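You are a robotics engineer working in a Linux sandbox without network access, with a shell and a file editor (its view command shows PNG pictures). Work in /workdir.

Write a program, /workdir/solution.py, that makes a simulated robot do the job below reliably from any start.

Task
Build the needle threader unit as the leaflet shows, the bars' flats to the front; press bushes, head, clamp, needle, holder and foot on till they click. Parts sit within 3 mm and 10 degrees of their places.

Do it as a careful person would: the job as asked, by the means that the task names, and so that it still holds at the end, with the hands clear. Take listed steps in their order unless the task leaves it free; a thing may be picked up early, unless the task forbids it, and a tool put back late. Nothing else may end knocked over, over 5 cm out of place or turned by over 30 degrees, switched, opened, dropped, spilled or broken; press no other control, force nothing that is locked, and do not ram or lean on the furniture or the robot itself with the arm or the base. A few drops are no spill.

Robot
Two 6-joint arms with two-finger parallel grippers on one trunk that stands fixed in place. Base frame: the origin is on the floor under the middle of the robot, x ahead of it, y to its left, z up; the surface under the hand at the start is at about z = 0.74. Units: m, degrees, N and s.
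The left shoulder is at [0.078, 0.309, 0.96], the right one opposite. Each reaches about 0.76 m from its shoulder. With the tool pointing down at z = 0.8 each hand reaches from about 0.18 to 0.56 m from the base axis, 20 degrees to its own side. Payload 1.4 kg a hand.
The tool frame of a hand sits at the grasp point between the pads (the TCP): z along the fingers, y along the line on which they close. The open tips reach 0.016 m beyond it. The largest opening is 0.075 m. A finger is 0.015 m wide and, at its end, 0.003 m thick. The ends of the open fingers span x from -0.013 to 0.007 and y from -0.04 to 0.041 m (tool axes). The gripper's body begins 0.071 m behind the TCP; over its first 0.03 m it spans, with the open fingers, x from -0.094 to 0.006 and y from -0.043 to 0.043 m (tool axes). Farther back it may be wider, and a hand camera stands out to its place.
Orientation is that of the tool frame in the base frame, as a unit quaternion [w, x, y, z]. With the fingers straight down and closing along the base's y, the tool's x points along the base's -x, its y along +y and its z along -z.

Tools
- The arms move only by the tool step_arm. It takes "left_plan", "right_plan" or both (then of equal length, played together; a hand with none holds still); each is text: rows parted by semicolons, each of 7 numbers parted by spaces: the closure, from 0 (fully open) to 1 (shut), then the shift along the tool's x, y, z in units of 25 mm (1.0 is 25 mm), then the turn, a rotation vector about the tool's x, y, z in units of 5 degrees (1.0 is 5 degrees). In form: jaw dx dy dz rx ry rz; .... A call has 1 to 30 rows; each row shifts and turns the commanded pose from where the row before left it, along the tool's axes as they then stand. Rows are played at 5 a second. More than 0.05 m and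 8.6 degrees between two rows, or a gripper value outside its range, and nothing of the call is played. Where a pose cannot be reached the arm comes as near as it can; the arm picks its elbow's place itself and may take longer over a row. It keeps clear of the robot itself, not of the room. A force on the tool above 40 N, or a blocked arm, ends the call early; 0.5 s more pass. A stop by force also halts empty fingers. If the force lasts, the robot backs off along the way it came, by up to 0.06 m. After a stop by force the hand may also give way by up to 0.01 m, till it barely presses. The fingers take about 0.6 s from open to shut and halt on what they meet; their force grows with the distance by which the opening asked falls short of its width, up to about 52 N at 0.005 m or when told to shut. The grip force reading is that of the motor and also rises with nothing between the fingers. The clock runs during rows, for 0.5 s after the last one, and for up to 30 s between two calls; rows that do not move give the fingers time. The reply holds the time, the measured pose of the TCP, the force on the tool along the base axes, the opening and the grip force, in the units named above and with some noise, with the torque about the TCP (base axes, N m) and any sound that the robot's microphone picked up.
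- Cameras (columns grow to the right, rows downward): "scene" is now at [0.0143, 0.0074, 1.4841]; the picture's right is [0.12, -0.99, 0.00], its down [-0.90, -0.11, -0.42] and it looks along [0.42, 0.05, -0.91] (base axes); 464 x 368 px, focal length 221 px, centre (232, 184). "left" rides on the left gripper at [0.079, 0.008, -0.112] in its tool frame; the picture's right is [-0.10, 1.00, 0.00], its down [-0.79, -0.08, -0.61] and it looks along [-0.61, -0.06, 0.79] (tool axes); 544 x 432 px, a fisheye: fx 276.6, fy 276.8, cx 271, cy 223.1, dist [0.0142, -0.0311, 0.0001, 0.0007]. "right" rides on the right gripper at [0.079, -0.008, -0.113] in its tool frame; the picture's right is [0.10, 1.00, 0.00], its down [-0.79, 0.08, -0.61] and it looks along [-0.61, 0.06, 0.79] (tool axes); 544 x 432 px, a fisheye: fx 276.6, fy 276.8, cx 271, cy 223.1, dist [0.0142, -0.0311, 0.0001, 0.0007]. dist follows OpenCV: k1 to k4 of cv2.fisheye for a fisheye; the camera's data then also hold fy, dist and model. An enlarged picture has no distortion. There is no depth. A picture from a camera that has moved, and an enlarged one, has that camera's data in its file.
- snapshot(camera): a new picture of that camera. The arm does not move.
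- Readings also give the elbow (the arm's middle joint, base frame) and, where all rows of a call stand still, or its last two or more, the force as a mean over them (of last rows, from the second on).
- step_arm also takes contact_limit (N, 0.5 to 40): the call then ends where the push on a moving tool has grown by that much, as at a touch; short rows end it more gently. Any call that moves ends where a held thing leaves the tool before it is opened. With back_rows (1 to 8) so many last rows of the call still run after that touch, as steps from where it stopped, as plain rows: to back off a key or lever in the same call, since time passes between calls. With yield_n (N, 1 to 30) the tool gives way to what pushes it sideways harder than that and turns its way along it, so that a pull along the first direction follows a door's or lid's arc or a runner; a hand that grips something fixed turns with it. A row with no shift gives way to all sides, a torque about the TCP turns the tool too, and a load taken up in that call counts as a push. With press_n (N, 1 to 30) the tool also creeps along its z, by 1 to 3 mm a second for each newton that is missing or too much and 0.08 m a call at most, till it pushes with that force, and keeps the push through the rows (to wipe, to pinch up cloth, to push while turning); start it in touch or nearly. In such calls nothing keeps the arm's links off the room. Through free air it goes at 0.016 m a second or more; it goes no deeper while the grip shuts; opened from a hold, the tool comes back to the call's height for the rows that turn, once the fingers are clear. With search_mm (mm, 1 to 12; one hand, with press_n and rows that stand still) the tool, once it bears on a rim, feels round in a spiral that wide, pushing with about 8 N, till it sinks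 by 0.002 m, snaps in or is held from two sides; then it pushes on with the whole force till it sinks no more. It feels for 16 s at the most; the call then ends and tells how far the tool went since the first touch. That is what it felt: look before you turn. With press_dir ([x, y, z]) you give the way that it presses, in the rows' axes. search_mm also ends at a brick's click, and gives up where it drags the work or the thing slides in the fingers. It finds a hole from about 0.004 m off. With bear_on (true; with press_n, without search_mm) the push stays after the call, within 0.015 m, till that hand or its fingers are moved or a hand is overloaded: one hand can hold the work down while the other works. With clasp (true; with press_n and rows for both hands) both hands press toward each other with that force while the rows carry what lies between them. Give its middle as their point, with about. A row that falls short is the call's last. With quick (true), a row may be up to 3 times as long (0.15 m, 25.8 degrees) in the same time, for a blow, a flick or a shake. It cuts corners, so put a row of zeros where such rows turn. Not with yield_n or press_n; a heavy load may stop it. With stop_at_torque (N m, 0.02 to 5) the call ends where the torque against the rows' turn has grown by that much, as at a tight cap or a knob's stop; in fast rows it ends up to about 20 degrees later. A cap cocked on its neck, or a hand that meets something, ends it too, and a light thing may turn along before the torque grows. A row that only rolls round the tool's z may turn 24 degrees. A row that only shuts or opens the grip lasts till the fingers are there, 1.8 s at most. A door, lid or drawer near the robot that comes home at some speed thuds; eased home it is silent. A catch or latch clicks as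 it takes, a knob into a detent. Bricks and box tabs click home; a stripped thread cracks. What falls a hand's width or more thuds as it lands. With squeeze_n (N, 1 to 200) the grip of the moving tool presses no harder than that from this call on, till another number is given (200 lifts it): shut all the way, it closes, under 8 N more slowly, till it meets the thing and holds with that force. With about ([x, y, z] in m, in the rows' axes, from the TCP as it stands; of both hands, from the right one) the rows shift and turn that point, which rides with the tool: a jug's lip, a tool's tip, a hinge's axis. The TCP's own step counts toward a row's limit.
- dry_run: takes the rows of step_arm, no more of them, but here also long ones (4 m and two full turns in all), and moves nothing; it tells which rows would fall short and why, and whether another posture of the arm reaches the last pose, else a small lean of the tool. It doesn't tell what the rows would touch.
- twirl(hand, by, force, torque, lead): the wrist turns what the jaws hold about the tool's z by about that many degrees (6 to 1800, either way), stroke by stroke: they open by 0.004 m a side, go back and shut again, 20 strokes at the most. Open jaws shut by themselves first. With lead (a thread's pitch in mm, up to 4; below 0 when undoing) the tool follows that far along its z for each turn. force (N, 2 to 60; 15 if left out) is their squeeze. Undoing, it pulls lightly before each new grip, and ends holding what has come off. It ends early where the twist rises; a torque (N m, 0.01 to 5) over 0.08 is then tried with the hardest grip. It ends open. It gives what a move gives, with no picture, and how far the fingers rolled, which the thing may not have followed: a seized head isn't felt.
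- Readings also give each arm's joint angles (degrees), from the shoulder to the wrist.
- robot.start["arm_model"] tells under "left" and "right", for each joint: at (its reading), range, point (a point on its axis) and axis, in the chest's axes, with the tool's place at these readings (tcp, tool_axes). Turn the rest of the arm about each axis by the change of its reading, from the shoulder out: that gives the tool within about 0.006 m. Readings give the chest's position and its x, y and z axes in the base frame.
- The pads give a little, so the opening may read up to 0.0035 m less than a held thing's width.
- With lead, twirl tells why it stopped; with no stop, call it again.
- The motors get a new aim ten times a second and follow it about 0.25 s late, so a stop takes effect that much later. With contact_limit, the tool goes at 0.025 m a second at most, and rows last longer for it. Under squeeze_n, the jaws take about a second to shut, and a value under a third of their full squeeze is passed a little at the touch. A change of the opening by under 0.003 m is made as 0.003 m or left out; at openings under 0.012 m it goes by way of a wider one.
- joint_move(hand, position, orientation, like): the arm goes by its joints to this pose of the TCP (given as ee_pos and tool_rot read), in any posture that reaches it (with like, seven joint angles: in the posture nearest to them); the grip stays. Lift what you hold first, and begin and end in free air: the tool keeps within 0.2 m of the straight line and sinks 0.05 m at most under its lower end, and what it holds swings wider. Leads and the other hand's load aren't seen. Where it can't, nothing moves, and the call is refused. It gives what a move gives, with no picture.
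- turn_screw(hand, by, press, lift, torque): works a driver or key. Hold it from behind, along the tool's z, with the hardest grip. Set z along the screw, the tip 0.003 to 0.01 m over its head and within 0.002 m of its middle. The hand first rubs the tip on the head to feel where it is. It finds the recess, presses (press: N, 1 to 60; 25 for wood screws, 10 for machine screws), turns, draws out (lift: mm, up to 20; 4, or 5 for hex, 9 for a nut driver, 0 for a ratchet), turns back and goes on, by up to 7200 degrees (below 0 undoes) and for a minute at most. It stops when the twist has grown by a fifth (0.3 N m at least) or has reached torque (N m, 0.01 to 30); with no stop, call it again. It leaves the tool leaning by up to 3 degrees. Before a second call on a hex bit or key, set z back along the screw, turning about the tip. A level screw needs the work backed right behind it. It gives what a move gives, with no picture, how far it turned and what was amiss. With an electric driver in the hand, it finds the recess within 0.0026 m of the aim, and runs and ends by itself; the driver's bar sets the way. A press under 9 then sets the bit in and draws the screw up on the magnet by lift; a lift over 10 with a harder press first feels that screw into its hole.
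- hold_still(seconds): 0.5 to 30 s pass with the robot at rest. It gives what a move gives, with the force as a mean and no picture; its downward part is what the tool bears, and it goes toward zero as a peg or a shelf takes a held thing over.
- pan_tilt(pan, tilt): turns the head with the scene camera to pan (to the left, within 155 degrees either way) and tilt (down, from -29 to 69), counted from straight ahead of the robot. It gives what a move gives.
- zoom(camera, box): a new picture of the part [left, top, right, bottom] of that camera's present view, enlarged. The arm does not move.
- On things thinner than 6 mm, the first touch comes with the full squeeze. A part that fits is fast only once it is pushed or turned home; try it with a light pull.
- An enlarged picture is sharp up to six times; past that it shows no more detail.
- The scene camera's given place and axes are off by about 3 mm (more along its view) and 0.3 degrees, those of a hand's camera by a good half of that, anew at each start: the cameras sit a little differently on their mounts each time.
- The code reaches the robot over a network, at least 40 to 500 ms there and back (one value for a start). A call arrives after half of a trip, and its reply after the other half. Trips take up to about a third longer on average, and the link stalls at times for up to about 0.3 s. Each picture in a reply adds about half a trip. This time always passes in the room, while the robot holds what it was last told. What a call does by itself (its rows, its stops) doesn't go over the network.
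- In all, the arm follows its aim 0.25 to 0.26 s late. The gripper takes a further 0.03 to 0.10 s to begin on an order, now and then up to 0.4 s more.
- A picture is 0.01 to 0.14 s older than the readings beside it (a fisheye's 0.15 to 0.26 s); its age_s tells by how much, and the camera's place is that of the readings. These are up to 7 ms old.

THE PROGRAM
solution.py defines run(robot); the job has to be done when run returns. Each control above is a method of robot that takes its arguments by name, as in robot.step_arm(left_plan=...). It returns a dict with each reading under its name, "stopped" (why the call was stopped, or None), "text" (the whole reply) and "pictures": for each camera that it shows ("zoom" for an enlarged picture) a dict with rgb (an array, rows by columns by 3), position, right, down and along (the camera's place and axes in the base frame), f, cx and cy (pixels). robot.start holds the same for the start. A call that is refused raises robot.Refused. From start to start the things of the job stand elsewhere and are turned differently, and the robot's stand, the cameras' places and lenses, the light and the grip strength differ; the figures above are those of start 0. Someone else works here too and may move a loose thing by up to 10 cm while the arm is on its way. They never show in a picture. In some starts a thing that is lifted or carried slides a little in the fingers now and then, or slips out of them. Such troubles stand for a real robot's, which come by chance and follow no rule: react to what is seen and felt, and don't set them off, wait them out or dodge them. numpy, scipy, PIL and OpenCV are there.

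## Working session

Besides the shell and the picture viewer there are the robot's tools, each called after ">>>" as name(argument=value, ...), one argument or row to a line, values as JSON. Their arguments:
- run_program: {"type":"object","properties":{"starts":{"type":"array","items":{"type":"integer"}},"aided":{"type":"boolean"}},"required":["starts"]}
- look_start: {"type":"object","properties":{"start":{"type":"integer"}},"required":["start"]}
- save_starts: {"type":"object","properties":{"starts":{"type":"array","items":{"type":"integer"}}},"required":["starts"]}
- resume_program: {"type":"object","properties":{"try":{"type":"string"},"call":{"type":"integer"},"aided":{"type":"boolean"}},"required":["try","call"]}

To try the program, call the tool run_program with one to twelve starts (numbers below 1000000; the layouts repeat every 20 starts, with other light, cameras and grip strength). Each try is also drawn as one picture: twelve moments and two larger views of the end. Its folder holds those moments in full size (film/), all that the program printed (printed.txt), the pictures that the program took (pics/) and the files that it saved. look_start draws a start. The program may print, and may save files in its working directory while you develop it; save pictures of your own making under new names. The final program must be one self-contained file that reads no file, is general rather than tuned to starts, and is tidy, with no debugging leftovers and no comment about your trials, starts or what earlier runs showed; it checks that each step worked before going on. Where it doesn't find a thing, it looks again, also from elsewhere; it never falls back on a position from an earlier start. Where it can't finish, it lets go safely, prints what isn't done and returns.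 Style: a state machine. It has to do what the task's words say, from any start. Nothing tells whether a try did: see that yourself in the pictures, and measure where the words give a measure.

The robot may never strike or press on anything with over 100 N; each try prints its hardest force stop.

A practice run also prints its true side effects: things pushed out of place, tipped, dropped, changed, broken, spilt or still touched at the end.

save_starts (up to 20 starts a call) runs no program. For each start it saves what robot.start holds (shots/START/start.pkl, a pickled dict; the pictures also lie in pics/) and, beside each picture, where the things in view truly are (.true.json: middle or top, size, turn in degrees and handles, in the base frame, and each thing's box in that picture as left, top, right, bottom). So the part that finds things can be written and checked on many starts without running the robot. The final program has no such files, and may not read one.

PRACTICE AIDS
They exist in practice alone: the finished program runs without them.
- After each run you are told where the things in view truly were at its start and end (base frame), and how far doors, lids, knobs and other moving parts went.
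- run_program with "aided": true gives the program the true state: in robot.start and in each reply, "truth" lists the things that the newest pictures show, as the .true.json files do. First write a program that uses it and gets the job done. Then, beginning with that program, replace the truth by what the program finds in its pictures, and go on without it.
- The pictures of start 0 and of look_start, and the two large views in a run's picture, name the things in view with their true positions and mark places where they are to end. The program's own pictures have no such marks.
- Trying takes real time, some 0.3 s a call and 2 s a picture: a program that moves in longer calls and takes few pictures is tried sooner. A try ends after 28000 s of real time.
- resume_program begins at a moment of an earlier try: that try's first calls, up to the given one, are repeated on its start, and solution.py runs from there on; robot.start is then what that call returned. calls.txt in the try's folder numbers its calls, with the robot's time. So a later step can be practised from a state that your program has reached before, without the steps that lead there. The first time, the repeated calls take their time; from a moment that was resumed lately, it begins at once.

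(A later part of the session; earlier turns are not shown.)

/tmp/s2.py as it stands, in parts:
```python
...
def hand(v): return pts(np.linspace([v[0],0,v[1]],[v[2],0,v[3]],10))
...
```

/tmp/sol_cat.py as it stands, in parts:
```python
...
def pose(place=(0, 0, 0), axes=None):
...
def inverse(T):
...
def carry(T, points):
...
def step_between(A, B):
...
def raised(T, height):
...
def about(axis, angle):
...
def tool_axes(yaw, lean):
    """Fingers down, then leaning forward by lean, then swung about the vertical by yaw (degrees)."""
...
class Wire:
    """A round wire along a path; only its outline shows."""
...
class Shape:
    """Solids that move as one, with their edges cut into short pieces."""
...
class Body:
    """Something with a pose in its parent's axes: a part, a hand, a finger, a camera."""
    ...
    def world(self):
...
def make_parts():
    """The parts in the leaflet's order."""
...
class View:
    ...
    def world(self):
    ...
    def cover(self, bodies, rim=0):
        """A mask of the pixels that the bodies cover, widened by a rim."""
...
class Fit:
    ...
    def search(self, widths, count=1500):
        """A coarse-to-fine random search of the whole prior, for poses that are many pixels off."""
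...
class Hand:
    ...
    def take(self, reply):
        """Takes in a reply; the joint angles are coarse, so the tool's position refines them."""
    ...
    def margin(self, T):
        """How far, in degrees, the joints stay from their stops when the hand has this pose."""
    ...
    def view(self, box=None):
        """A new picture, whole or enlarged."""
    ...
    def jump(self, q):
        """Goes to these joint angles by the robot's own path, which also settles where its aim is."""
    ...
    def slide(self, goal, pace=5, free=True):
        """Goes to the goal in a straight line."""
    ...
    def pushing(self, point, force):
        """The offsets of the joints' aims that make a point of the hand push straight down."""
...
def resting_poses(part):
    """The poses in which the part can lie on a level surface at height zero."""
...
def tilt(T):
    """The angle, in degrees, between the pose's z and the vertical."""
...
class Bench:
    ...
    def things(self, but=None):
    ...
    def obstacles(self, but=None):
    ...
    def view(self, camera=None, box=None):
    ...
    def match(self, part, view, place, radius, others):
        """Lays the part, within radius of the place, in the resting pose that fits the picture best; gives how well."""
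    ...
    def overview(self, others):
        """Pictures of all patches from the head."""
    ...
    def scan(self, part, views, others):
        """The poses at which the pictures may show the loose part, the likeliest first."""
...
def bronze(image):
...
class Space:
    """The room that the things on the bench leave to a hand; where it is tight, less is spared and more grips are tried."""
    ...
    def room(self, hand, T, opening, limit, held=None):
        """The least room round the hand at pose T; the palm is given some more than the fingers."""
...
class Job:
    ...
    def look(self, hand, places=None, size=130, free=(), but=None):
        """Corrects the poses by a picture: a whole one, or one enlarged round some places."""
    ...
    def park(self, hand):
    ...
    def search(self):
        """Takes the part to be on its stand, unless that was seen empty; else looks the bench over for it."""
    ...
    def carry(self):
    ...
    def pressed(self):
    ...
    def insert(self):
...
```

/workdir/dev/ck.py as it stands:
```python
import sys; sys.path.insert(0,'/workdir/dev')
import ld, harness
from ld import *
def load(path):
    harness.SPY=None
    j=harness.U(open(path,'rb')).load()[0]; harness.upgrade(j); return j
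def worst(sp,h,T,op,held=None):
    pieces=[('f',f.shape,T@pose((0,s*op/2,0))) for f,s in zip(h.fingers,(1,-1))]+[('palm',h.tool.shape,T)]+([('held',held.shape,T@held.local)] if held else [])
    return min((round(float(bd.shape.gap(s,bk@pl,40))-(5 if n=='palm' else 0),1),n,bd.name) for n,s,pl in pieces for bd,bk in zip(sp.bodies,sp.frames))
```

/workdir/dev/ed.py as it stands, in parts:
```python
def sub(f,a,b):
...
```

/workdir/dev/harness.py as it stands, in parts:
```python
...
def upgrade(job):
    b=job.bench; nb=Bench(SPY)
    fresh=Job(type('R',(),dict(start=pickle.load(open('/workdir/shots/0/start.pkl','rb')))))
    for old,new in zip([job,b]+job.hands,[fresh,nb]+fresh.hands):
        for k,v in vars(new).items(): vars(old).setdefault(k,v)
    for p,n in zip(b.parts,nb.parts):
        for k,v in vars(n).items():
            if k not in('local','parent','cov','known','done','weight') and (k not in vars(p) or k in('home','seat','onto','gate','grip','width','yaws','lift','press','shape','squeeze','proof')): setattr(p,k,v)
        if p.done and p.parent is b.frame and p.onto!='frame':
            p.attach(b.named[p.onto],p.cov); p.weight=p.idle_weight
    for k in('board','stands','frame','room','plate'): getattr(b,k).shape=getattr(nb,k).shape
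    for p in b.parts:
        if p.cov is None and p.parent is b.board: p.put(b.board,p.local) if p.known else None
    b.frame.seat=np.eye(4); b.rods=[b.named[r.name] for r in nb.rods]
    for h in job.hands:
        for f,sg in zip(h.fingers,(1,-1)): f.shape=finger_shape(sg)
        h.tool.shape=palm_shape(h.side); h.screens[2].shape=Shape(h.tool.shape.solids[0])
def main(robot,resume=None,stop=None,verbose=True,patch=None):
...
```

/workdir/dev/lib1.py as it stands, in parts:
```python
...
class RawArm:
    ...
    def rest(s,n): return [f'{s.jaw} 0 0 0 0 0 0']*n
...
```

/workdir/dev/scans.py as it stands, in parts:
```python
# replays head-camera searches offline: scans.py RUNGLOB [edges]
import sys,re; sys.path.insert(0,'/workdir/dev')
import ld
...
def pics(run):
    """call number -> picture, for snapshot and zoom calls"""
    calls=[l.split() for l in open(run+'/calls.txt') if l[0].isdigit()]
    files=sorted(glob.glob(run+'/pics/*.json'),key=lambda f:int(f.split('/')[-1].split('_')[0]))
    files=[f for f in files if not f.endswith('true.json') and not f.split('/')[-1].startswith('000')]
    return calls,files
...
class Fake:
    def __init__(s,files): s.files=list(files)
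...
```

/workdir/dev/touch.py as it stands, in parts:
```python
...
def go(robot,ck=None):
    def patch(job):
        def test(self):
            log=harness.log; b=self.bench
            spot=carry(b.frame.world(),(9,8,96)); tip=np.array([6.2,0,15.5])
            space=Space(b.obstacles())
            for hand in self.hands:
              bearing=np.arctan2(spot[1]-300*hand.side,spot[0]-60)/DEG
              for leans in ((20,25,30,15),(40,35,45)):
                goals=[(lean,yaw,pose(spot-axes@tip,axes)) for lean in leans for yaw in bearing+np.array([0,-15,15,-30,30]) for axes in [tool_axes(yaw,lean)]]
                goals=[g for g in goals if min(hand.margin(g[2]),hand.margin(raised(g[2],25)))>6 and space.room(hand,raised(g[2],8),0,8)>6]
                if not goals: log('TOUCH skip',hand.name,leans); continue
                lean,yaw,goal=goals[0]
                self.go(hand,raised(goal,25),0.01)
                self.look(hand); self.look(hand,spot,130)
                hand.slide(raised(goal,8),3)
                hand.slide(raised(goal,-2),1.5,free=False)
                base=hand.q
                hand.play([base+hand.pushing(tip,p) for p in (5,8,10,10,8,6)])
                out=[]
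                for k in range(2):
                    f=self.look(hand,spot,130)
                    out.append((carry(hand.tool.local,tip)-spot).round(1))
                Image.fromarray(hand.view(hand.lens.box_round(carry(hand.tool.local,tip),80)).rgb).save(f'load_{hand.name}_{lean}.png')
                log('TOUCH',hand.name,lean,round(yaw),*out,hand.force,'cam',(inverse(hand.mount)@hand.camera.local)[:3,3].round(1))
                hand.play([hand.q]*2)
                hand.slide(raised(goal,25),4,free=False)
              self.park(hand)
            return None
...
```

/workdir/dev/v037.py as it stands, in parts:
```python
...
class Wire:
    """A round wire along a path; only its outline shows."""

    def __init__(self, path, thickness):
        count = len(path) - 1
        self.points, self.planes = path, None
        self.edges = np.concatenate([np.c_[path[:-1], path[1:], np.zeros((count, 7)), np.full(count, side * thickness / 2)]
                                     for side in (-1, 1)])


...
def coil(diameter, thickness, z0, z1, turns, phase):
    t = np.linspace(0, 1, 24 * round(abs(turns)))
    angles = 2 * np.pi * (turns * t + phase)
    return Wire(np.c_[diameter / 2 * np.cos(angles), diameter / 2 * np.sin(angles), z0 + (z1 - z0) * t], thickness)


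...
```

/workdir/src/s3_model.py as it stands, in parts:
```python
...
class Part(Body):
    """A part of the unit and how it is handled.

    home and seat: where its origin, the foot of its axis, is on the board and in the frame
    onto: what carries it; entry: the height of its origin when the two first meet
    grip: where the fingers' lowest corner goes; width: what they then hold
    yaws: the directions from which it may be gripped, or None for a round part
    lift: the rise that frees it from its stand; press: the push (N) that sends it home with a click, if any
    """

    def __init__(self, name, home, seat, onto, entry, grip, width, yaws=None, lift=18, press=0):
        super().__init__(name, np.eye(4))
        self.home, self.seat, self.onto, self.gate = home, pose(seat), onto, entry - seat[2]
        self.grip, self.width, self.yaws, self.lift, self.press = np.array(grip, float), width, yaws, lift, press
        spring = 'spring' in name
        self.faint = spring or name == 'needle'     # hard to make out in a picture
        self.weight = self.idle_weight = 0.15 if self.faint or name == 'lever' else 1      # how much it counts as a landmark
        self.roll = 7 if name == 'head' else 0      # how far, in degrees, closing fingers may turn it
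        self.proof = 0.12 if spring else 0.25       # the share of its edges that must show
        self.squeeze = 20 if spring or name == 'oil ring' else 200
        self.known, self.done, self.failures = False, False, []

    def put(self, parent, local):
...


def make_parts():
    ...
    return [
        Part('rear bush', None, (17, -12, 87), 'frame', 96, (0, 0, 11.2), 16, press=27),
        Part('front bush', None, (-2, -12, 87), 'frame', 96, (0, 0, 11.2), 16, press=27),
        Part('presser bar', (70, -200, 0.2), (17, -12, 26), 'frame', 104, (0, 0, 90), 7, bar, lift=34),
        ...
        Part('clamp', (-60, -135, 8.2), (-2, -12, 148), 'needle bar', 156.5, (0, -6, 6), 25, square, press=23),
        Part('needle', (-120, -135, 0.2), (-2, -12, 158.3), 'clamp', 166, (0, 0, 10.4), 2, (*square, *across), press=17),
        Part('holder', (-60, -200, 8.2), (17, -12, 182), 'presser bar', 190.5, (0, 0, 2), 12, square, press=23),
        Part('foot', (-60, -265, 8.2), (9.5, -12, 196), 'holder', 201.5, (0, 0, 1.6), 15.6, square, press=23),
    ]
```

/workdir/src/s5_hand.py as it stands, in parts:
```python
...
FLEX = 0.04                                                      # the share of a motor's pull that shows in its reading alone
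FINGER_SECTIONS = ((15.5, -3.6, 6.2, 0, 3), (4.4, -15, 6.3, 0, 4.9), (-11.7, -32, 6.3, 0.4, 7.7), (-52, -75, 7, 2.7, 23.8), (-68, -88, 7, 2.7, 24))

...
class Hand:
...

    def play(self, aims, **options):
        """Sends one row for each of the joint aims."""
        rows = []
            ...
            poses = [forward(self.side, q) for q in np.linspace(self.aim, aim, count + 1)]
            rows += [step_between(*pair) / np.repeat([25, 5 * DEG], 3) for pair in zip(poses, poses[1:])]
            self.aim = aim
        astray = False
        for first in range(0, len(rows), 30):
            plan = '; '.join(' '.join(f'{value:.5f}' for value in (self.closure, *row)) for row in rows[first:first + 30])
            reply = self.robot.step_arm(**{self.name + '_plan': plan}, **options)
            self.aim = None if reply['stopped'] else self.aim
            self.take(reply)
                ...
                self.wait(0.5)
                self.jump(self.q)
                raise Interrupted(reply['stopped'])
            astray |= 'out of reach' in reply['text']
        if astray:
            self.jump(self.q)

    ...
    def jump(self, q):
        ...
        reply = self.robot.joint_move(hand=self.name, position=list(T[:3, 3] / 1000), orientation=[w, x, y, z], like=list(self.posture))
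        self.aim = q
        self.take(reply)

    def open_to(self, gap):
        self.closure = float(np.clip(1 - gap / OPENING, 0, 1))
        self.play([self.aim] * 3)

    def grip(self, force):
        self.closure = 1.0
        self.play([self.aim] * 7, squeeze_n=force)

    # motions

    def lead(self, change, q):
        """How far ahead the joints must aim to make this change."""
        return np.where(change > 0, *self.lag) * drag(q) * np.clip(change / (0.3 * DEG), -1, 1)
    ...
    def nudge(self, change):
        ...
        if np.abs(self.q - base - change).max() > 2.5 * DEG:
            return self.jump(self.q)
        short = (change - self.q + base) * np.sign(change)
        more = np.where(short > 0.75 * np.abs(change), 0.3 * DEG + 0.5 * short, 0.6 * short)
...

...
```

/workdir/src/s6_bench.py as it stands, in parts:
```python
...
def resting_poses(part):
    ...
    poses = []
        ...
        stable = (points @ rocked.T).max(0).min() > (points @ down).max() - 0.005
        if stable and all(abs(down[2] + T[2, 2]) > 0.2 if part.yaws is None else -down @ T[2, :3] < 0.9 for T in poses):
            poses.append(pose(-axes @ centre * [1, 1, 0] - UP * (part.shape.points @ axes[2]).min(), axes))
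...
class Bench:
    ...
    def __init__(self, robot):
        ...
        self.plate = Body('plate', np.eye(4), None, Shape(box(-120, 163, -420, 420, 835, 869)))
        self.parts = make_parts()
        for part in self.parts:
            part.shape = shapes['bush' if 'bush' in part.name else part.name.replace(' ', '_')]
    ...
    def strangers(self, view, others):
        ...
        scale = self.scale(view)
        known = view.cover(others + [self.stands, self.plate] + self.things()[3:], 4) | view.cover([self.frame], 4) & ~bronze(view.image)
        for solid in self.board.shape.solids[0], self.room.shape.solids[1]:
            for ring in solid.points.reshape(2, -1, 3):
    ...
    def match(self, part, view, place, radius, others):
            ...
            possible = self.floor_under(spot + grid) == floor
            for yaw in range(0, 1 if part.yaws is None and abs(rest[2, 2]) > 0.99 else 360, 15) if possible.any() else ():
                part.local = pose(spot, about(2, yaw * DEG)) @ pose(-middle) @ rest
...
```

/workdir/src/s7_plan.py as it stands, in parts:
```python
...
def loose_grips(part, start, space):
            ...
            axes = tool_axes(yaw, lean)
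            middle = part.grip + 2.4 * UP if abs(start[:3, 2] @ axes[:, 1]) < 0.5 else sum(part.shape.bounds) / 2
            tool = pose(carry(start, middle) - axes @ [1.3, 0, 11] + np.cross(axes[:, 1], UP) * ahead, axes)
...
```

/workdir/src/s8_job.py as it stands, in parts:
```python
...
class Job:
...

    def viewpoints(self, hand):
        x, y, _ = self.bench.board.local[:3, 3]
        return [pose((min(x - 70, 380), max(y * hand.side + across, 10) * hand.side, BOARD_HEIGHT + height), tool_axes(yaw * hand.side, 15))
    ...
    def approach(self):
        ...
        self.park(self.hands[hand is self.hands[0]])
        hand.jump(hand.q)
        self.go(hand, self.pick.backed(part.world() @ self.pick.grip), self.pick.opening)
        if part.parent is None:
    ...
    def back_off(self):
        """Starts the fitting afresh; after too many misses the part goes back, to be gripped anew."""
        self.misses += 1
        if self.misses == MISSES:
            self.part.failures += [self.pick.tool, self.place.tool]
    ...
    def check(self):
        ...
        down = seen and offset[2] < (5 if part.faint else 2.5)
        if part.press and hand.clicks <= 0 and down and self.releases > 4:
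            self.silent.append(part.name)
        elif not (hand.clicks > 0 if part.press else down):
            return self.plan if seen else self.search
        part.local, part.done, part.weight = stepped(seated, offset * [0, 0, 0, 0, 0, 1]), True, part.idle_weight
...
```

View /tmp/a.png

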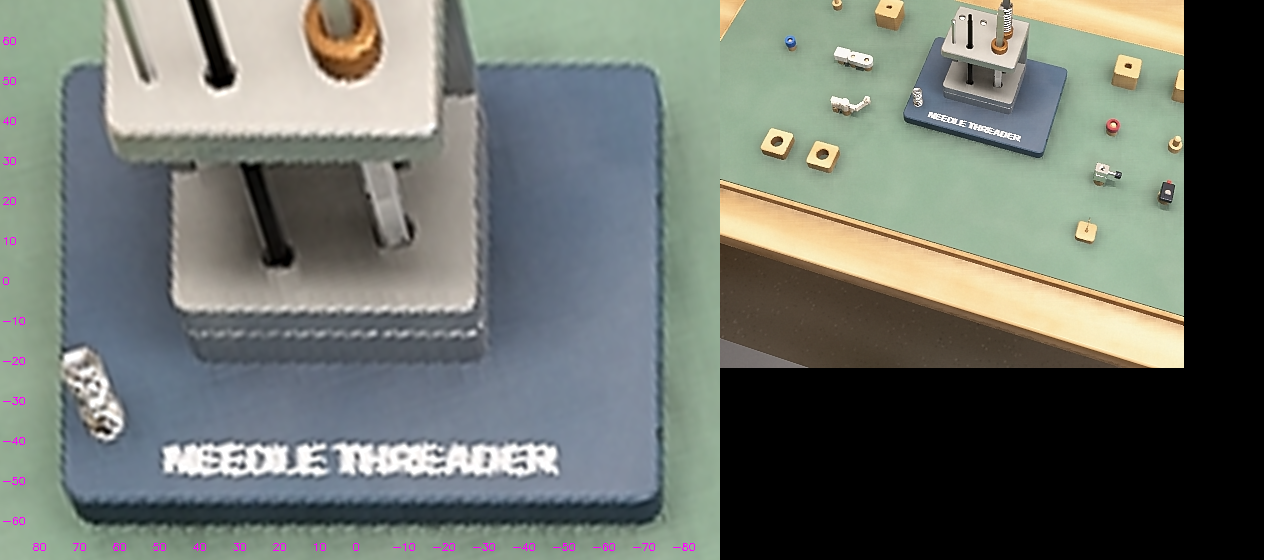

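```bash
cd /workdir; cp -r src /tmp/src_043; cat dev/ed.py; cat > /tmp/e.py <<'E'
import sys; sys.path.insert(0,'/workdir/dev')
from ed import sub
# springs rest like cylinders
sub('s2','''    def __init__(self, path, thickness):
        count = len(path) - 1
        self.points, self.planes = path, None
''','''    def __init__(self, path, thickness, envelope):
        count = len(path) - 1
        self.points, self.planes = envelope.points, None
''')
sub('s2','''"""A round wire along a path; only its outline shows."""''','''"""A round wire along a path, within a solid envelope; only the wire's outline shows."""''')
sub('s2','''    return Wire(np.c_[diameter / 2 * np.cos(angles), diameter / 2 * np.sin(angles), z0 + (z1 - z0) * t], thickness)
''','''    path = np.c_[diameter / 2 * np.cos(angles), diameter / 2 * np.sin(angles), z0 + (z1 - z0) * t]
    return Wire(path, thickness, rod(0, 0, diameter + thickness, z0 - thickness / 2, z1 + thickness / 2))
''')
sub('s3','''    lift: the rise that frees it from its stand; press: the push (N) that sends it home with a click, if any
''','''    lift: the rise that frees it from its stand; press: the push (N) that sends it home with a click, if any
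    cant: its lean to the front (degrees) while it is fitted, where the push makes its carrier lean that way
''')
sub('s3','lift=18, press=0):','lift=18, press=0, cant=0):')
sub('s3','home, pose(seat), onto,','home, pose(seat, about(1, -cant * DEG)), onto,')
sub('s3','''(17, -12, 87), 'frame', 96, (0, 0, 11.2)''','''(17, -12, 87), 'frame', 96, (0, 0, 12.8)''')
sub('s3','''(-2, -12, 87), 'frame', 96, (0, 0, 11.2)''','''(-2, -12, 87), 'frame', 96, (0, 0, 12.8)''')
sub('s3','(0, 0, 10.4)','(0, 0, 10.8)')
sub('s3','15.6, square, press=23)','15.6, square, press=23, cant=2.4)')
sub('s3','''        spring = 'spring' in name
''','''        spring = 'spring' in name
        self.reversible = not (yaws or press)       # the same either way up
        self.plain = not (yaws or spring)           # looks the same from all sides
''')
sub('s6','''        if stable and all(''','''        if stable and not (part.reversible and down[2] > 0.9) and all(''')
sub('s6','''range(0, 1 if part.yaws is None and abs(rest[2, 2]) > 0.99 else 360, 15)''','''range(0, 1 if part.plain and abs(rest[2, 2]) > 0.99 else 360, 15)''')
sub('s6','''        self.parts = make_parts()
''','''        self.deck = Body('deck', np.eye(4), self.frame, Shape(box(-53, 53, -73, 73, BASE - 0.1, BASE, 6)))
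        self.on_deck = Body('tower and label', np.eye(4), self.frame, Shape(*shapes['frame'].solids[1:], box(-50, -39, -51, 51, BASE, BASE + 0.1)))
        self.parts = make_parts()
''')
sub('s6','''        known = view.cover(others + [self.stands, self.plate] + self.things()[3:], 4) | view.cover([self.frame], 4) & ~bronze(view.image)
''','''        frame = view.cover([self.frame], 4) & ~view.cover([self.deck]) | view.cover([self.on_deck], 4)
        known = view.cover(others + [self.stands, self.plate] + self.things()[3:], 4) | frame & ~bronze(view.image)
''')
sub('s7','''middle = part.grip + 2.4 * UP if abs(''','''middle = np.minimum(part.grip + 2.4 * UP, part.shape.bounds[1] - 3.4 * UP) if abs(''')
# jump
sub('s5','''        self.aim = q
        self.take(reply)

    def open_to''','''        self.aim = q
        self.take(reply)

    def steady(self, retries=2):
        """Makes the robot aim at where the hand is. It refuses that right next to its own body; then the hand rises a little."""
        try:
            self.jump(self.q)
        except self.robot.Refused:
            if not retries:
                raise
            self.aim = None
            self.take(self.send([np.r_[20 * self.tool.local[2, :3], 0, 0, 0]]))
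            self.steady(retries - 1)

    def open_to''')
sub('s5','''            rows += [step_between(*pair) / np.repeat([25, 5 * DEG], 3) for pair in zip(poses, poses[1:])]
''','''            rows += [step_between(*pair) for pair in zip(poses, poses[1:])]
''')
sub('s5','''            plan = '; '.join(' '.join(f'{value:.5f}' for value in (self.closure, *row)) for row in rows[first:first + 30])
            reply = self.robot.step_arm(**{self.name + '_plan': plan}, **options)
''','''            reply = self.send(rows[first:first + 30], **options)
''')
sub('s5','''    def play(self, aims, **options):
''','''    def send(self, steps, **options):
        rows = np.c_[np.full(len(steps), self.closure), steps / np.repeat([25, 5 * DEG], 3)]
        return self.robot.step_arm(**{self.name + '_plan': '; '.join(' '.join(f'{value:.5f}' for value in row) for row in rows)}, **options)

    def play(self, aims, **options):
''')
sub('s5','''                self.jump(self.q)
                raise Interrupted''','''                self.steady()
                raise Interrupted''')
sub('s5','''        if astray:
            self.jump(self.q)''','''        if astray:
            self.steady()''')
sub('s5','''            return self.jump(self.q)
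''','''            return self.steady()
''')
sub('s8','''        hand.jump(hand.q)
''','''        hand.steady()
''')
# gauge
sub('s5','''FINGER_SECTIONS =''','''TIP, TIP_MARGIN = np.array([6.2, 0, 15.5]), 1.65                  # the fingers' leading corner, and how far short of a surface it is at a touch
FINGER_SECTIONS =''')
sub('s5','''    # calls
''','''    def lengthen(self, drop):
        """Takes the fingertips to be so much lower than thought, by being farther from the camera along its line of sight."""
        sight = TIP - self.camera.local[:3, 3]
        shift = sight * drop / -(self.tool.local[2, :3] @ sight)
        self.camera.local, self.tool.local = pose(-shift) @ self.camera.local, self.tool.local @ pose(shift)
        self.errors.state[12:15] += shift

    # calls
''')
sub('s8','''                self.look(hand)
            self.park(hand)
        return self.choose
''','''                self.look(hand)
            self.gauge(hand)
            self.park(hand)
        return self.choose
''')
sub('s8','''    def viewpoints(self, hand):
''','''    def gauge(self, hand):
        """Touches the frame's top lightly with the shut fingertips, which tells how far from the camera they are."""
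        spot, space = carry(self.bench.frame.world(), (9, 8, 96)), Space(self.bench.obstacles())
        bearing = np.arctan2(spot[1] - 300 * hand.side, spot[0] - 60) / DEG
        for lean, swing in product((20, 25, 30, 35, 40, 45), (0, -15, 15)):
            goal = pose(spot, tool_axes(bearing + swing, lean)) @ pose(-TIP)
            if min(hand.margin(goal), hand.margin(raised(goal, 25))) > 6 and space.room(hand, raised(goal, 8), 0, 8) > 6:
                break
        else:
            return
        self.go(hand, raised(goal, 25), 0.01)
        self.look(hand)
        self.look(hand, spot)
        hand.slide(raised(goal, 8), 3)
        hand.slide(raised(goal, -2), 1.5, free=False)
        hand.play([hand.q + hand.pushing(TIP, force) for force in (5, 8, 10, 10, 8, 6)])
        self.look(hand, spot)
        error = carry(hand.tool.local, TIP)[2] - spot[2] - TIP_MARGIN
        if abs(error) < 4:
            hand.lengthen(error * np.clip(abs(error) / 0.8, 0.5, 1))
        hand.slide(raised(goal, 25), 4, free=False)

    def viewpoints(self, hand):
''')
sub('s8','''        self.misses += 1
        if self.misses == MISSES:''','''        if self.pressed() and self.hand.clicks > 0:
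            return self.release
        self.misses += 1
        if self.misses == MISSES:''')
sub('s8','''        if part.press and hand.clicks <= 0 and down and self.releases > 4:
            self.silent.append(part.name)
        elif not (hand.clicks > 0 if part.press else down):
            return''','''        if part.press and hand.clicks <= 0 and down and self.releases > 6:
            self.silent.append(part.name)
        elif not (hand.clicks > 0 if part.press else down):
            part.failures.append(self.place.tool)
            return''')
E
python3 /tmp/e.py; cat > /tmp/t2.py <<'E'
import sys; sys.path.insert(0,'/workdir/dev')
from scans import *
run='/workdir/runs/043_start479'
calls,files=pics(run)
shots=[int(c[0]) for c in calls if c[3] in('snapshot','zoom')]
k=shots.index(292)
j=load(run+'/ck/0289_search_return_spring.pkl'); b=j.bench; b.robot=Fake(files[k:k+7]); part=j.part; part.known=False
print([round(tilt(T)) for T in resting_poses(part)])
views=b.overview([])
M=b.match
def m(*a):
    q=M(*a); print(round(q,2),carry(inverse(b.board.local),part.local[:3,3]).round(),int(tilt(part.local))); return q
b.match=m; t0=time.time(); r=b.scan(part,views,[]); print(time.time()-t0,[T[:3,3].round() for T in r])
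E
python3 /tmp/t2.py
```

```text
def sub(f,a,b):
    f=f if '/' in f else __import__('glob').glob(f'/workdir/src/{f}*.py')[0]
    s=open(f).read(); assert s.count(a)==1,(f,s.count(a),a); open(f,'w').write(s.replace(a,b))
[90, 0]
0.11 [-178. -302.    0.] 0
0.06 [ 108. -299.    0.] 0
0.1 [ -56. -151.    0.] 0
0.04 [ 117. -324.   -8.] 90
0.0 [  69. -355.   -8.] 89
0.0 [  -2. -370.   -8.] 89
0.09 [ -56. -151.    0.] 0
0.05 [  90. -143.    0.] 0
0.01 [ 152. -126.   -8.] 90
0.0 [176. -95.  -8.] 89
0.17 [ -74. -202.    5.] 90
0.01 [-215.  113.   -8.] 89
0.01 [-232.  158.   -8.] 90
0.05 [-297.  304.   -8.] 90
0.05 [-219.  320.   -8.] 89
0.16 [167. 180.  -8.] 89
0.26 [181. 146.  -8.] 90
0.04 [-235.  288.   -8.] 89
0.14 [176. 138.  -8.] 90
0.05 [-272.  347.  -13.] 0
0.04 [ 90. 131.   0.] 0
0.14 [-185.  293.    5.] 90
0.01 [-234.  116.   -8.] 89
0.07 [201. -49.  -8.] 90
0.09 [  90. -210.    0.] 0
0.07 [  90. -143.    0.] 0
0.14 [ -56. -150.    0.] 0
0.19 [ -72. -263.    0.] 0
0.1 [ 111. -310.    5.] 89
0.12 [ -74. -204.    5.] 89
0.2 [ -80. -268.    0.] 0
0.26 [173.  36. -13.] 0
0.14 [164. 184.  -8.] 89
0.27 [205. 153.  -8.] 89
0.07 [188. -64. -13.] 0
0.09 [158. 150.  -8.] 89
0.06 [ 90. 148.   0.] 0
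0.08 [  91. -144.    0.] 0
0.08 [  89. -209.    0.] 0
0.12 [ -57. -151.    0.] 1
0.02 [182.  83.  -8.] 89
0.19 [180.  19. -13.] 0
0.23 [170.  35. -13.] 0
0.31 [205. 153.  -8.] 89
0.1 [158. 201.  -8.] 90
0.14 [164. 142. -13.] 1
0.03 [ 90. 133.   0.] 0
6.020207643508911 [array([671., 192., 743.]), array([703., 309., 748.]), array([ 417., -112.,  757.]), array([679., 302., 748.])]
```

```bash
cd /workdir; python3 - <<'E'
import sys; sys.path.insert(0,'/workdir/dev')
from ed import sub
sub('/workdir/dev/harness.py',"    for k in('board','stands','frame','room','plate'): getattr(b,k).shape=getattr(nb,k).shape\n","    for k in('board','stands','frame','room','plate','deck','on_deck'): getattr(b,k).shape=getattr(nb,k).shape\n    b.deck.parent=b.on_deck.parent=b.frame\n")
E
python3 /tmp/t2.py | sort -rn | head -8
```

```text
7.160100221633911 [array([465., 221., 770.]), array([671., 192., 743.]), array([703., 309., 748.]), array([ 417., -112.,  757.]), array([679., 302., 748.])]
0.4 [-33.  65.  14.] 0
0.4 [-31.  65.  14.] 0
0.31 [205. 153.  -8.] 89
0.3 [-38.  63.  14.] 0
0.3 [-36.  63.  14.] 0
0.27 [205. 153.  -8.] 89
0.26 [181. 146.  -8.] 90
```

```bash
cd /workdir; cat > solution.py <<'E'
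import sys; sys.path.insert(0,'/workdir/dev')
import harness
def run(robot):
    harness.main(robot,resume='/workdir/runs/043_start479/ck/0289_search_return_spring.pkl',stop=lambda j,s:s=='choose')
E
sed -n 286,292p runs/043_start479/calls.txt; head -3 runs/043_start479/calls.txt
```

```text
286 595.2 s step_arm
287 596.5 s hold_still
288 598.1 s step_arm
289 601.4 s step_arm
290 607.4 s step_arm
291 608.7 s pan_tilt
292 609.0 s snapshot
1 1.6 s joint_move
2 3.0 s joint_move
3 4.4 s pan_tilt
```

>>> resume_program(
  try="043_start479",
  call=289,
  aided=true,
)

```text
start 479: the program ran to its end; ended at 707 s after 51 calls; force stops 0; side effects: none; picture: runs/050_start479/film.png
truly, at the start (base frame, m): threader shaft middle [0.57, 0.29, 0.812], turned -90.0 degrees; needle bar middle [0.571, 0.02, 0.818], turned -90.0 degrees; presser bar middle [0.571, -0.045, 0.835], turned -90.0 degrees; oil ring middle [0.5, 0.02, 0.764], turned -90.0 degrees; presser spring middle [0.5, -0.045, 0.778], turned -90.0 degrees; presser collar middle [0.5, -0.11, 0.765], turned -90.0 degrees; threader lever middle [0.5, 0.305, 0.766], turned -90.0 degrees; stop collar middle [0.5, 0.38, 0.765], turned -90.0 degrees; bronze bush middle [0.617, 0.342, 0.761], turned -171.0 degrees; bronze bush middle [0.347, 0.312, 0.761], turned -14.0 degrees; threader head middle [0.444, 0.286, 0.767], turned -90.0 degrees; needle clamp middle [0.44, 0.014, 0.77], turned -90.0 degrees; foot holder middle [0.438, -0.045, 0.771], turned -90.0 degrees; zigzag foot middle [0.435, -0.11, 0.765], turned -90.0 degrees; head frame middle [0.5, 0.155, 0.818], turned -90.0 degrees; threader parts board middle [0.475, 0.155, 0.758], turned -90.0 degrees
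truly, at the end (base frame, m): threader shaft middle [0.492, 0.172, 0.838], turned -91.0 degrees; needle bar middle [0.498, 0.144, 0.844], turned -90.0 degrees; presser bar middle [0.517, 0.143, 0.861], turned -90.0 degrees; presser spring middle [0.517, 0.143, 0.874], turned -45.0 degrees; presser collar middle [0.5, -0.11, 0.765], turned -90.0 degrees; return spring middle [0.471, 0.175, 0.778], turned 121.0 degrees; bronze bush middle [0.498, 0.143, 0.849], turned -157.0 degrees; bronze bush middle [0.517, 0.143, 0.849], turned -28.0 degrees; threader head middle [0.444, 0.286, 0.767], turned -90.0 degrees; needle clamp middle [0.44, 0.014, 0.77], turned -90.0 degrees; foot holder middle [0.438, -0.045, 0.771], turned -90.0 degrees; zigzag foot middle [0.435, -0.11, 0.765], turned -90.0 degrees; head frame middle [0.5, 0.155, 0.818], turned -90.0 degrees; threader parts board middle [0.475, 0.155, 0.758], turned -90.0 degrees; threader leaflet middle [0.78, 0.154, 0.873], turned -81.0 degrees
```

```bash
cd /workdir; python3 dev/sl.py 050_start479 0 2000 'nudge|real' | cut -c1-190
```

```text
289 601.4 SEARCH return spring
298 608.8 PLAN return spring
298 608.8 APPROACH return spring left (-30 35) (-90 35) at [464. 222. 770.]
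302 633.1 fit W all 0.56/1963 left [0.3 0.9 0.1 -0.2 -0.3 -0.1] presser b [0.0 0.0 0.0] needle ba [0.0 -0.0 -0.4] shaft [0.0 0.0 0.0]
302 633.1 IDENTIFY return spring
303 633.1 fit Z all 0.66/1042 left [0.1 -0.2 0.0 -0.1 0.2 0.0] presser b [0.0 0.0 0.0] needle ba [0.0 -0.0 -0.5] shaft [0.0 0.0 0.0]
303 633.1 true return spring [-1.8 -1.2 0.1] yaw -82/90 tilt 0/0
304 633.1 fit Z all 0.64/1240 part 0.45/250 left [-0.0 -0.0 -0.1 -0.0 0.0 0.0] return sp [-0.7 -1.2 0.4 0.3 -0.7 0.6] presser b [0.0 0.0 0.0] needle ba [0.0 -0.0 -0.5] shaft [0.0 0.0 0.0]
304 633.1 true return spring [-1.4 1.5 -0.2] yaw -82/90 tilt 0/2
304 633.1 GRASP return spring
305 638.9 slide 21 miss [-1.38 -1.21 -0.16 -0.04 0.28 -0.34] F [-1.4 -0.1 0.5] gap 23.3
305 638.9 settle [-1.5 -1.2 -0.2 -0. 0.3 -0.3] 0 -> [-1.5 -1.2 -0.2 -0. 0.3 -0.3]
306 641.7 slide 14 miss [0.36 1.42 0.23 0.17 -0.18 0.04] F [-0.7 -0.4 0.8] gap 23.3
307 643.2 settle [0.4 1.5 0.2 0.2 -0.2 0. ] 1 -> [0. 0.2 0.2 -0.1 -0.2 -0.2]
308 643.2 fit Z all 0.60/1006 part 0.39/300 left [-0.1 0.0 -0.1 -0.0 0.0 -0.0] return sp [0.3 0.5 0.5 0.8 -0.8 0.4] presser b [0.0 0.0 0.0] needle ba [0.0 0.0 0.0] shaft [0.0 0.0 0.0]
308 643.2 true return spring [-0.8 1.1 -0.7] yaw -82/91 tilt 0/1
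308 643.2 settle [-0.5 0.7 0.6 -0.1 -0.2 0.2] 0 -> [-0.5 0.7 0.6 -0.1 -0.2 0.2]
310 647.1 fit Z all 0.47/851 part 0.03/208 left [0.0 -1.3 -0.1 0.1 0.0 0.0] return sp [0.4 -0.8 0.1 -1.2 -0.4 0.4] presser b [0.0 0.0 0.0] needle ba [0.0 -0.0 -0.0] shaft [0.0 0.0 0.0]
310 647.1 MOVED return spring [-6.2 -5.4 -0.8] yaw -81/91 tilt 0/1 [460. 213. 778.]
310 647.1 LIFT return spring gap 9.2 off [-25.71 47.4 -81.12] tilt [-1.2 -0.44] yaw 91.1 hold [7.28 -3.77 0.97 -1.82 -0.78 2.24]
311 651.1 slide 27 miss [0.53 0.84 -0.7 0.11 -0.03 0.22] F [-1.3 0.6 -0.7] gap 9.2
311 651.1 CARRY return spring gap 9.2 off [-26.23 46.49 -53.33] tilt [-1.17 -0.33] yaw 90.9
313 658.2 fit W all 0.48/1932 part 0.11/124 left [0.5 0.3 0.2 -0.3 -0.0 -0.0] return sp [-0.2 -0.2 0.1 0.1 0.1 -0.4] presser b [0.1 -0.0 1.1] needle ba [-0.1 -0.1 -0.1] shaft [-0.3 -0.0 -0.8
313 658.2 MOVED return spring [-7.6 3.6 0.1] yaw 218/30 tilt 2/0 [485. 174. 921.]
313 658.2 alt part 0.12/124 [-1.0 -1.7 -0.0 -3.5 2.3 0.2]
314 658.2 fit Z all 0.49/2132 part -0.00/189 left [-0.2 -0.2 0.5 -0.0 0.1 -0.0] return sp [0.3 -0.1 0.0 0.1 0.2 0.1] presser b [0.2 -0.1 3.1] needle ba [-0.0 -0.1 -0.8] shaft [-0.1 -0.1 -2.3
314 658.2 true return spring [-7.9 2.6 0.4] yaw 218/30 tilt 2/0
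314 658.2 alt part 0.07/163 [0.1 -0.2 1.4 -2.7 1.6 0.3]
314 658.2 ALIGN return spring gap 9.2 off [0.84 -0.61 60.71] tilt [0.33 -0.07] yaw 30.3 hold [7.56 -3.83 1.02 -1.74 -0.56 2.28]
315 662.6 slide 8 miss [-2.7 -0.6 -0.51 0.09 0.19 -0.38] F [1.6 0.2 0.5] gap 9.2
318 666.9 settle [-2.9 -0.6 -1.5 0.1 0.2 -0.4] 3 -> [0.1 -0.4 0.5 -0. -0.1 0. ]
319 666.9 fit Z all 0.48/2177 part 0.04/206 left [-0.4 -0.5 0.5 0.1 0.0 0.0] return sp [-0.1 0.0 -0.1 0.1 -0.1 -0.5] presser b [0.2 -0.1 1.3] needle ba [-0.0 -0.1 -0.7] shaft [-0.1 -0.1 -2.7
319 666.9 true return spring [-7.5 3.5 -0.2] yaw 218/29 tilt 2/0
319 666.9 alt part 0.06/111 [-0.6 -1.0 6.4 -2.2 1.9 0.8]
328 680.8 settle [0.9 0.6 0.7 -0.2 0.2 0.7] 9 -> [0.2 0.2 1.2 -0.2 1.8 3.6]
329 680.8 fit Z all 0.50/2230 part 0.05/208 left [0.3 0.1 -0.1 -0.0 0.0 -0.0] return sp [0.2 -0.1 -0.0 0.0 0.8 0.7] presser b [0.2 -0.1 3.3] needle ba [-0.0 -0.1 -0.7] shaft [-0.1 -0.1 -2.7]
329 680.8 true return spring [-8.3 3.3 0.2] yaw 215/28 tilt 1/1
329 680.8 alt part 0.06/95 [-0.7 -1.5 9.3 -3.1 1.3 -1.0]
331 684.6 settle [-0.1 0.5 1.1 0.2 1.1 2.4] 2 -> [0.3 0.1 -0.3 0.3 1.1 2.2]
331 684.6 ENGAGE return spring gap 9.2 off [0.08 0.03 52.27] tilt [-1.06 0.29] yaw 27.8
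332 686.3 push depth 44.6 xy [-0.9 0.8] tilt [0. 0.1] M [-0.03 0. 0.02] F [-3.1 0.5 -0.2]
332 686.3 INSERT return spring gap 9.2 off [-1.05 0.95 44.56] tilt [0.05 0.1 ] yaw 27.9
333 689.3 slide 15 miss [1.67 -0.05 0.7 0.12 -0.29 0.19] F [1.5 0.5 -0.2] gap 9.2
334 692.3 slide 15 miss [3.11 -1.69 -4.14 0.02 -0.85 -0.15] F [-1.6 0.1 2. ] gap 9.2
335 695.4 slide 16 miss [6.87 -0.64 -3.14 -0.02 -1.36 -0.05] F [-3. 0.8 2.7] gap 9.2
336 698.0 slide 10 miss [8.37 -1.16 -3.23 -0.08 -1.57 -0.07] F [-0.4 0.7 4.9] gap 9.2
337 700.6 slide 9 miss [8.49 -0.69 -3.25 -0.08 -1.64 -0.11] F [-2. 0.8 2.5] gap 9.2
337 700.6 RELEASE return spring gap 9.2 off [-9.35 0.87 2.03] tilt [1.64 -0.08] yaw 30.1
338 702.2 !! step_arm None heard: thud
339 706.3 slide 50 miss [0.29 -0.13 1.24 0.02 -0.06 0.31] F [1.3 0. 0.1] gap 24.4
339 706.3 CHECK return spring
340 706.3 fit Z all 0.50/2391 part 0.02/182 left [-0.9 0.0 0.8 0.0 -0.0 0.1] return sp [-0.5 0.3 0.4 -0.4 -0.9 -0.2] presser b [0.2 -0.0 -1.2] needle ba [0.0 0.0 2.3] shaft [-0.2 -0.0 1.3]
340 706.3 MOVED return spring [-20.1 3.8 -82.3] yaw 211/34 tilt 0/1 [471. 175. 778.]
340 706.3 stopped by harness
```

```bash
cd /workdir; python3 - <<'E'
import glob,re,collections
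D=collections.defaultdict(list); H=collections.defaultdict(list); TH=collections.Counter()
for f in sorted(glob.glob('runs/03[6-9]_*/log.txt')+glob.glob('runs/043_*/log.txt')):
    st='';part=''
    for l in open(f):
        m=re.match(r'\s*(\d+)\s+[\d.]+ ([A-Z_]+) ([a-z ]*?)( gap| left| right|\s*$)',l)
        if m and m.group(2) not in('TROUBLE','MOVED'): st,part=m.group(2),m.group(3); first=True
        m=re.search(r'fit Z .* part (\S+)/(\d+)',l)
        if m and st=='CHECK' and first: D[part].append(float(m.group(1))); first=False
        if m and st=='CARRY': H[part].append(float(m.group(1)))
        if 'thud' in l and '!!' in l: TH[st,part]+=1
for k,v in D.items(): print('%-15s check'%k,len(v),sorted(v)[:7],'med',sorted(v)[len(v)//2],' held',sorted(H[k])[:4],sorted(H[k])[len(H[k])//2])
print(TH)
E
```

```text
rear bush       check 45 [0.65, 0.68, 0.68, 0.69, 0.7, 0.7, 0.71] med 0.77  held [0.61, 0.62, 0.64, 0.64] 0.7
front bush      check 51 [0.59, 0.62, 0.63, 0.64, 0.64, 0.65, 0.65] med 0.71  held [0.54, 0.55, 0.56, 0.57] 0.68
presser bar     check 37 [0.67, 0.71, 0.73, 0.75, 0.78, 0.79, 0.79] med 0.84  held [0.7, 0.7, 0.72, 0.75] 0.85
needle bar      check 37 [0.66, 0.77, 0.77, 0.78, 0.78, 0.78, 0.78] med 0.81  held [0.67, 0.69, 0.69, 0.69] 0.81
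shaft           check 37 [0.49, 0.49, 0.52, 0.52, 0.52, 0.54, 0.56] med 0.64  held [0.44, 0.45, 0.49, 0.58] 0.74
presser spring  check 37 [0.1, 0.26, 0.27, 0.29, 0.3, 0.32, 0.32] med 0.36  held [0.07, 0.13, 0.17, 0.21] 0.31
return spring   check 36 [0.2, 0.25, 0.27, 0.27, 0.27, 0.28, 0.28] med 0.38  held [0.35, 0.38, 0.45, 0.47] 0.53
oil ring        check 36 [0.43, 0.44, 0.47, 0.47, 0.49, 0.49, 0.5] med 0.58  held [0.32, 0.32, 0.36, 0.38] 0.46
lever           check 36 [0.35, 0.4, 0.4, 0.41, 0.42, 0.44, 0.45] med 0.5  held [0.5, 0.56, 0.56, 0.56] 0.64
presser collar  check 36 [0.5, 0.58, 0.62, 0.67, 0.67, 0.68, 0.69] med 0.76  held [0.53, 0.54, 0.56, 0.57] 0.68
stop collar     check 36 [0.39, 0.4, 0.41, 0.42, 0.42, 0.43, 0.45] med 0.57  held [0.5, 0.52, 0.53, 0.54] 0.61
head            check 37 [0.28, 0.34, 0.38, 0.4, 0.41, 0.41, 0.41] med 0.46  held [0.09, 0.13, 0.14, 0.17] 0.4
clamp           check 36 [0.49, 0.5, 0.5, 0.52, 0.52, 0.53, 0.55] med 0.62  held [0.52, 0.58, 0.59, 0.59] 0.67
needle          check 34 [0.41, 0.46, 0.5, 0.5, 0.51, 0.52, 0.54] med 0.62  held [0.41, 0.42, 0.52, 0.52] 0.65
holder          check 34 [0.46, 0.54, 0.56, 0.56, 0.58, 0.58, 0.6] med 0.67  held [0.5, 0.53, 0.54, 0.54] 0.67
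foot            check 51 [0.54, 0.55, 0.56, 0.58, 0.59, 0.59, 0.6] med 0.69  held [0.37, 0.42, 0.43, 0.46] 0.66
Counter({('CARRY', 'return spring'): 1})
```

```bash
cd /workdir; ls; wc -l src/*.py; cat dev/build.sh; cat solution.py
```

```text
dev
pics
runs
shots
solution.py
src
start0
   118 src/s1_geometry.py
   181 src/s2_shapes.py
   100 src/s3_model.py
   267 src/s4_vision.py
   316 src/s5_hand.py
   229 src/s6_bench.py
   234 src/s7_plan.py
   489 src/s8_job.py
  1934 total
#!/bin/sh
cat /workdir/src/s[0-9]*.py > /workdir/solution.py
import sys; sys.path.insert(0,'/workdir/dev')
import harness
def run(robot):
    harness.main(robot,resume='/workdir/runs/043_start479/ck/0289_search_return_spring.pkl',stop=lambda j,s:s=='choose')
```

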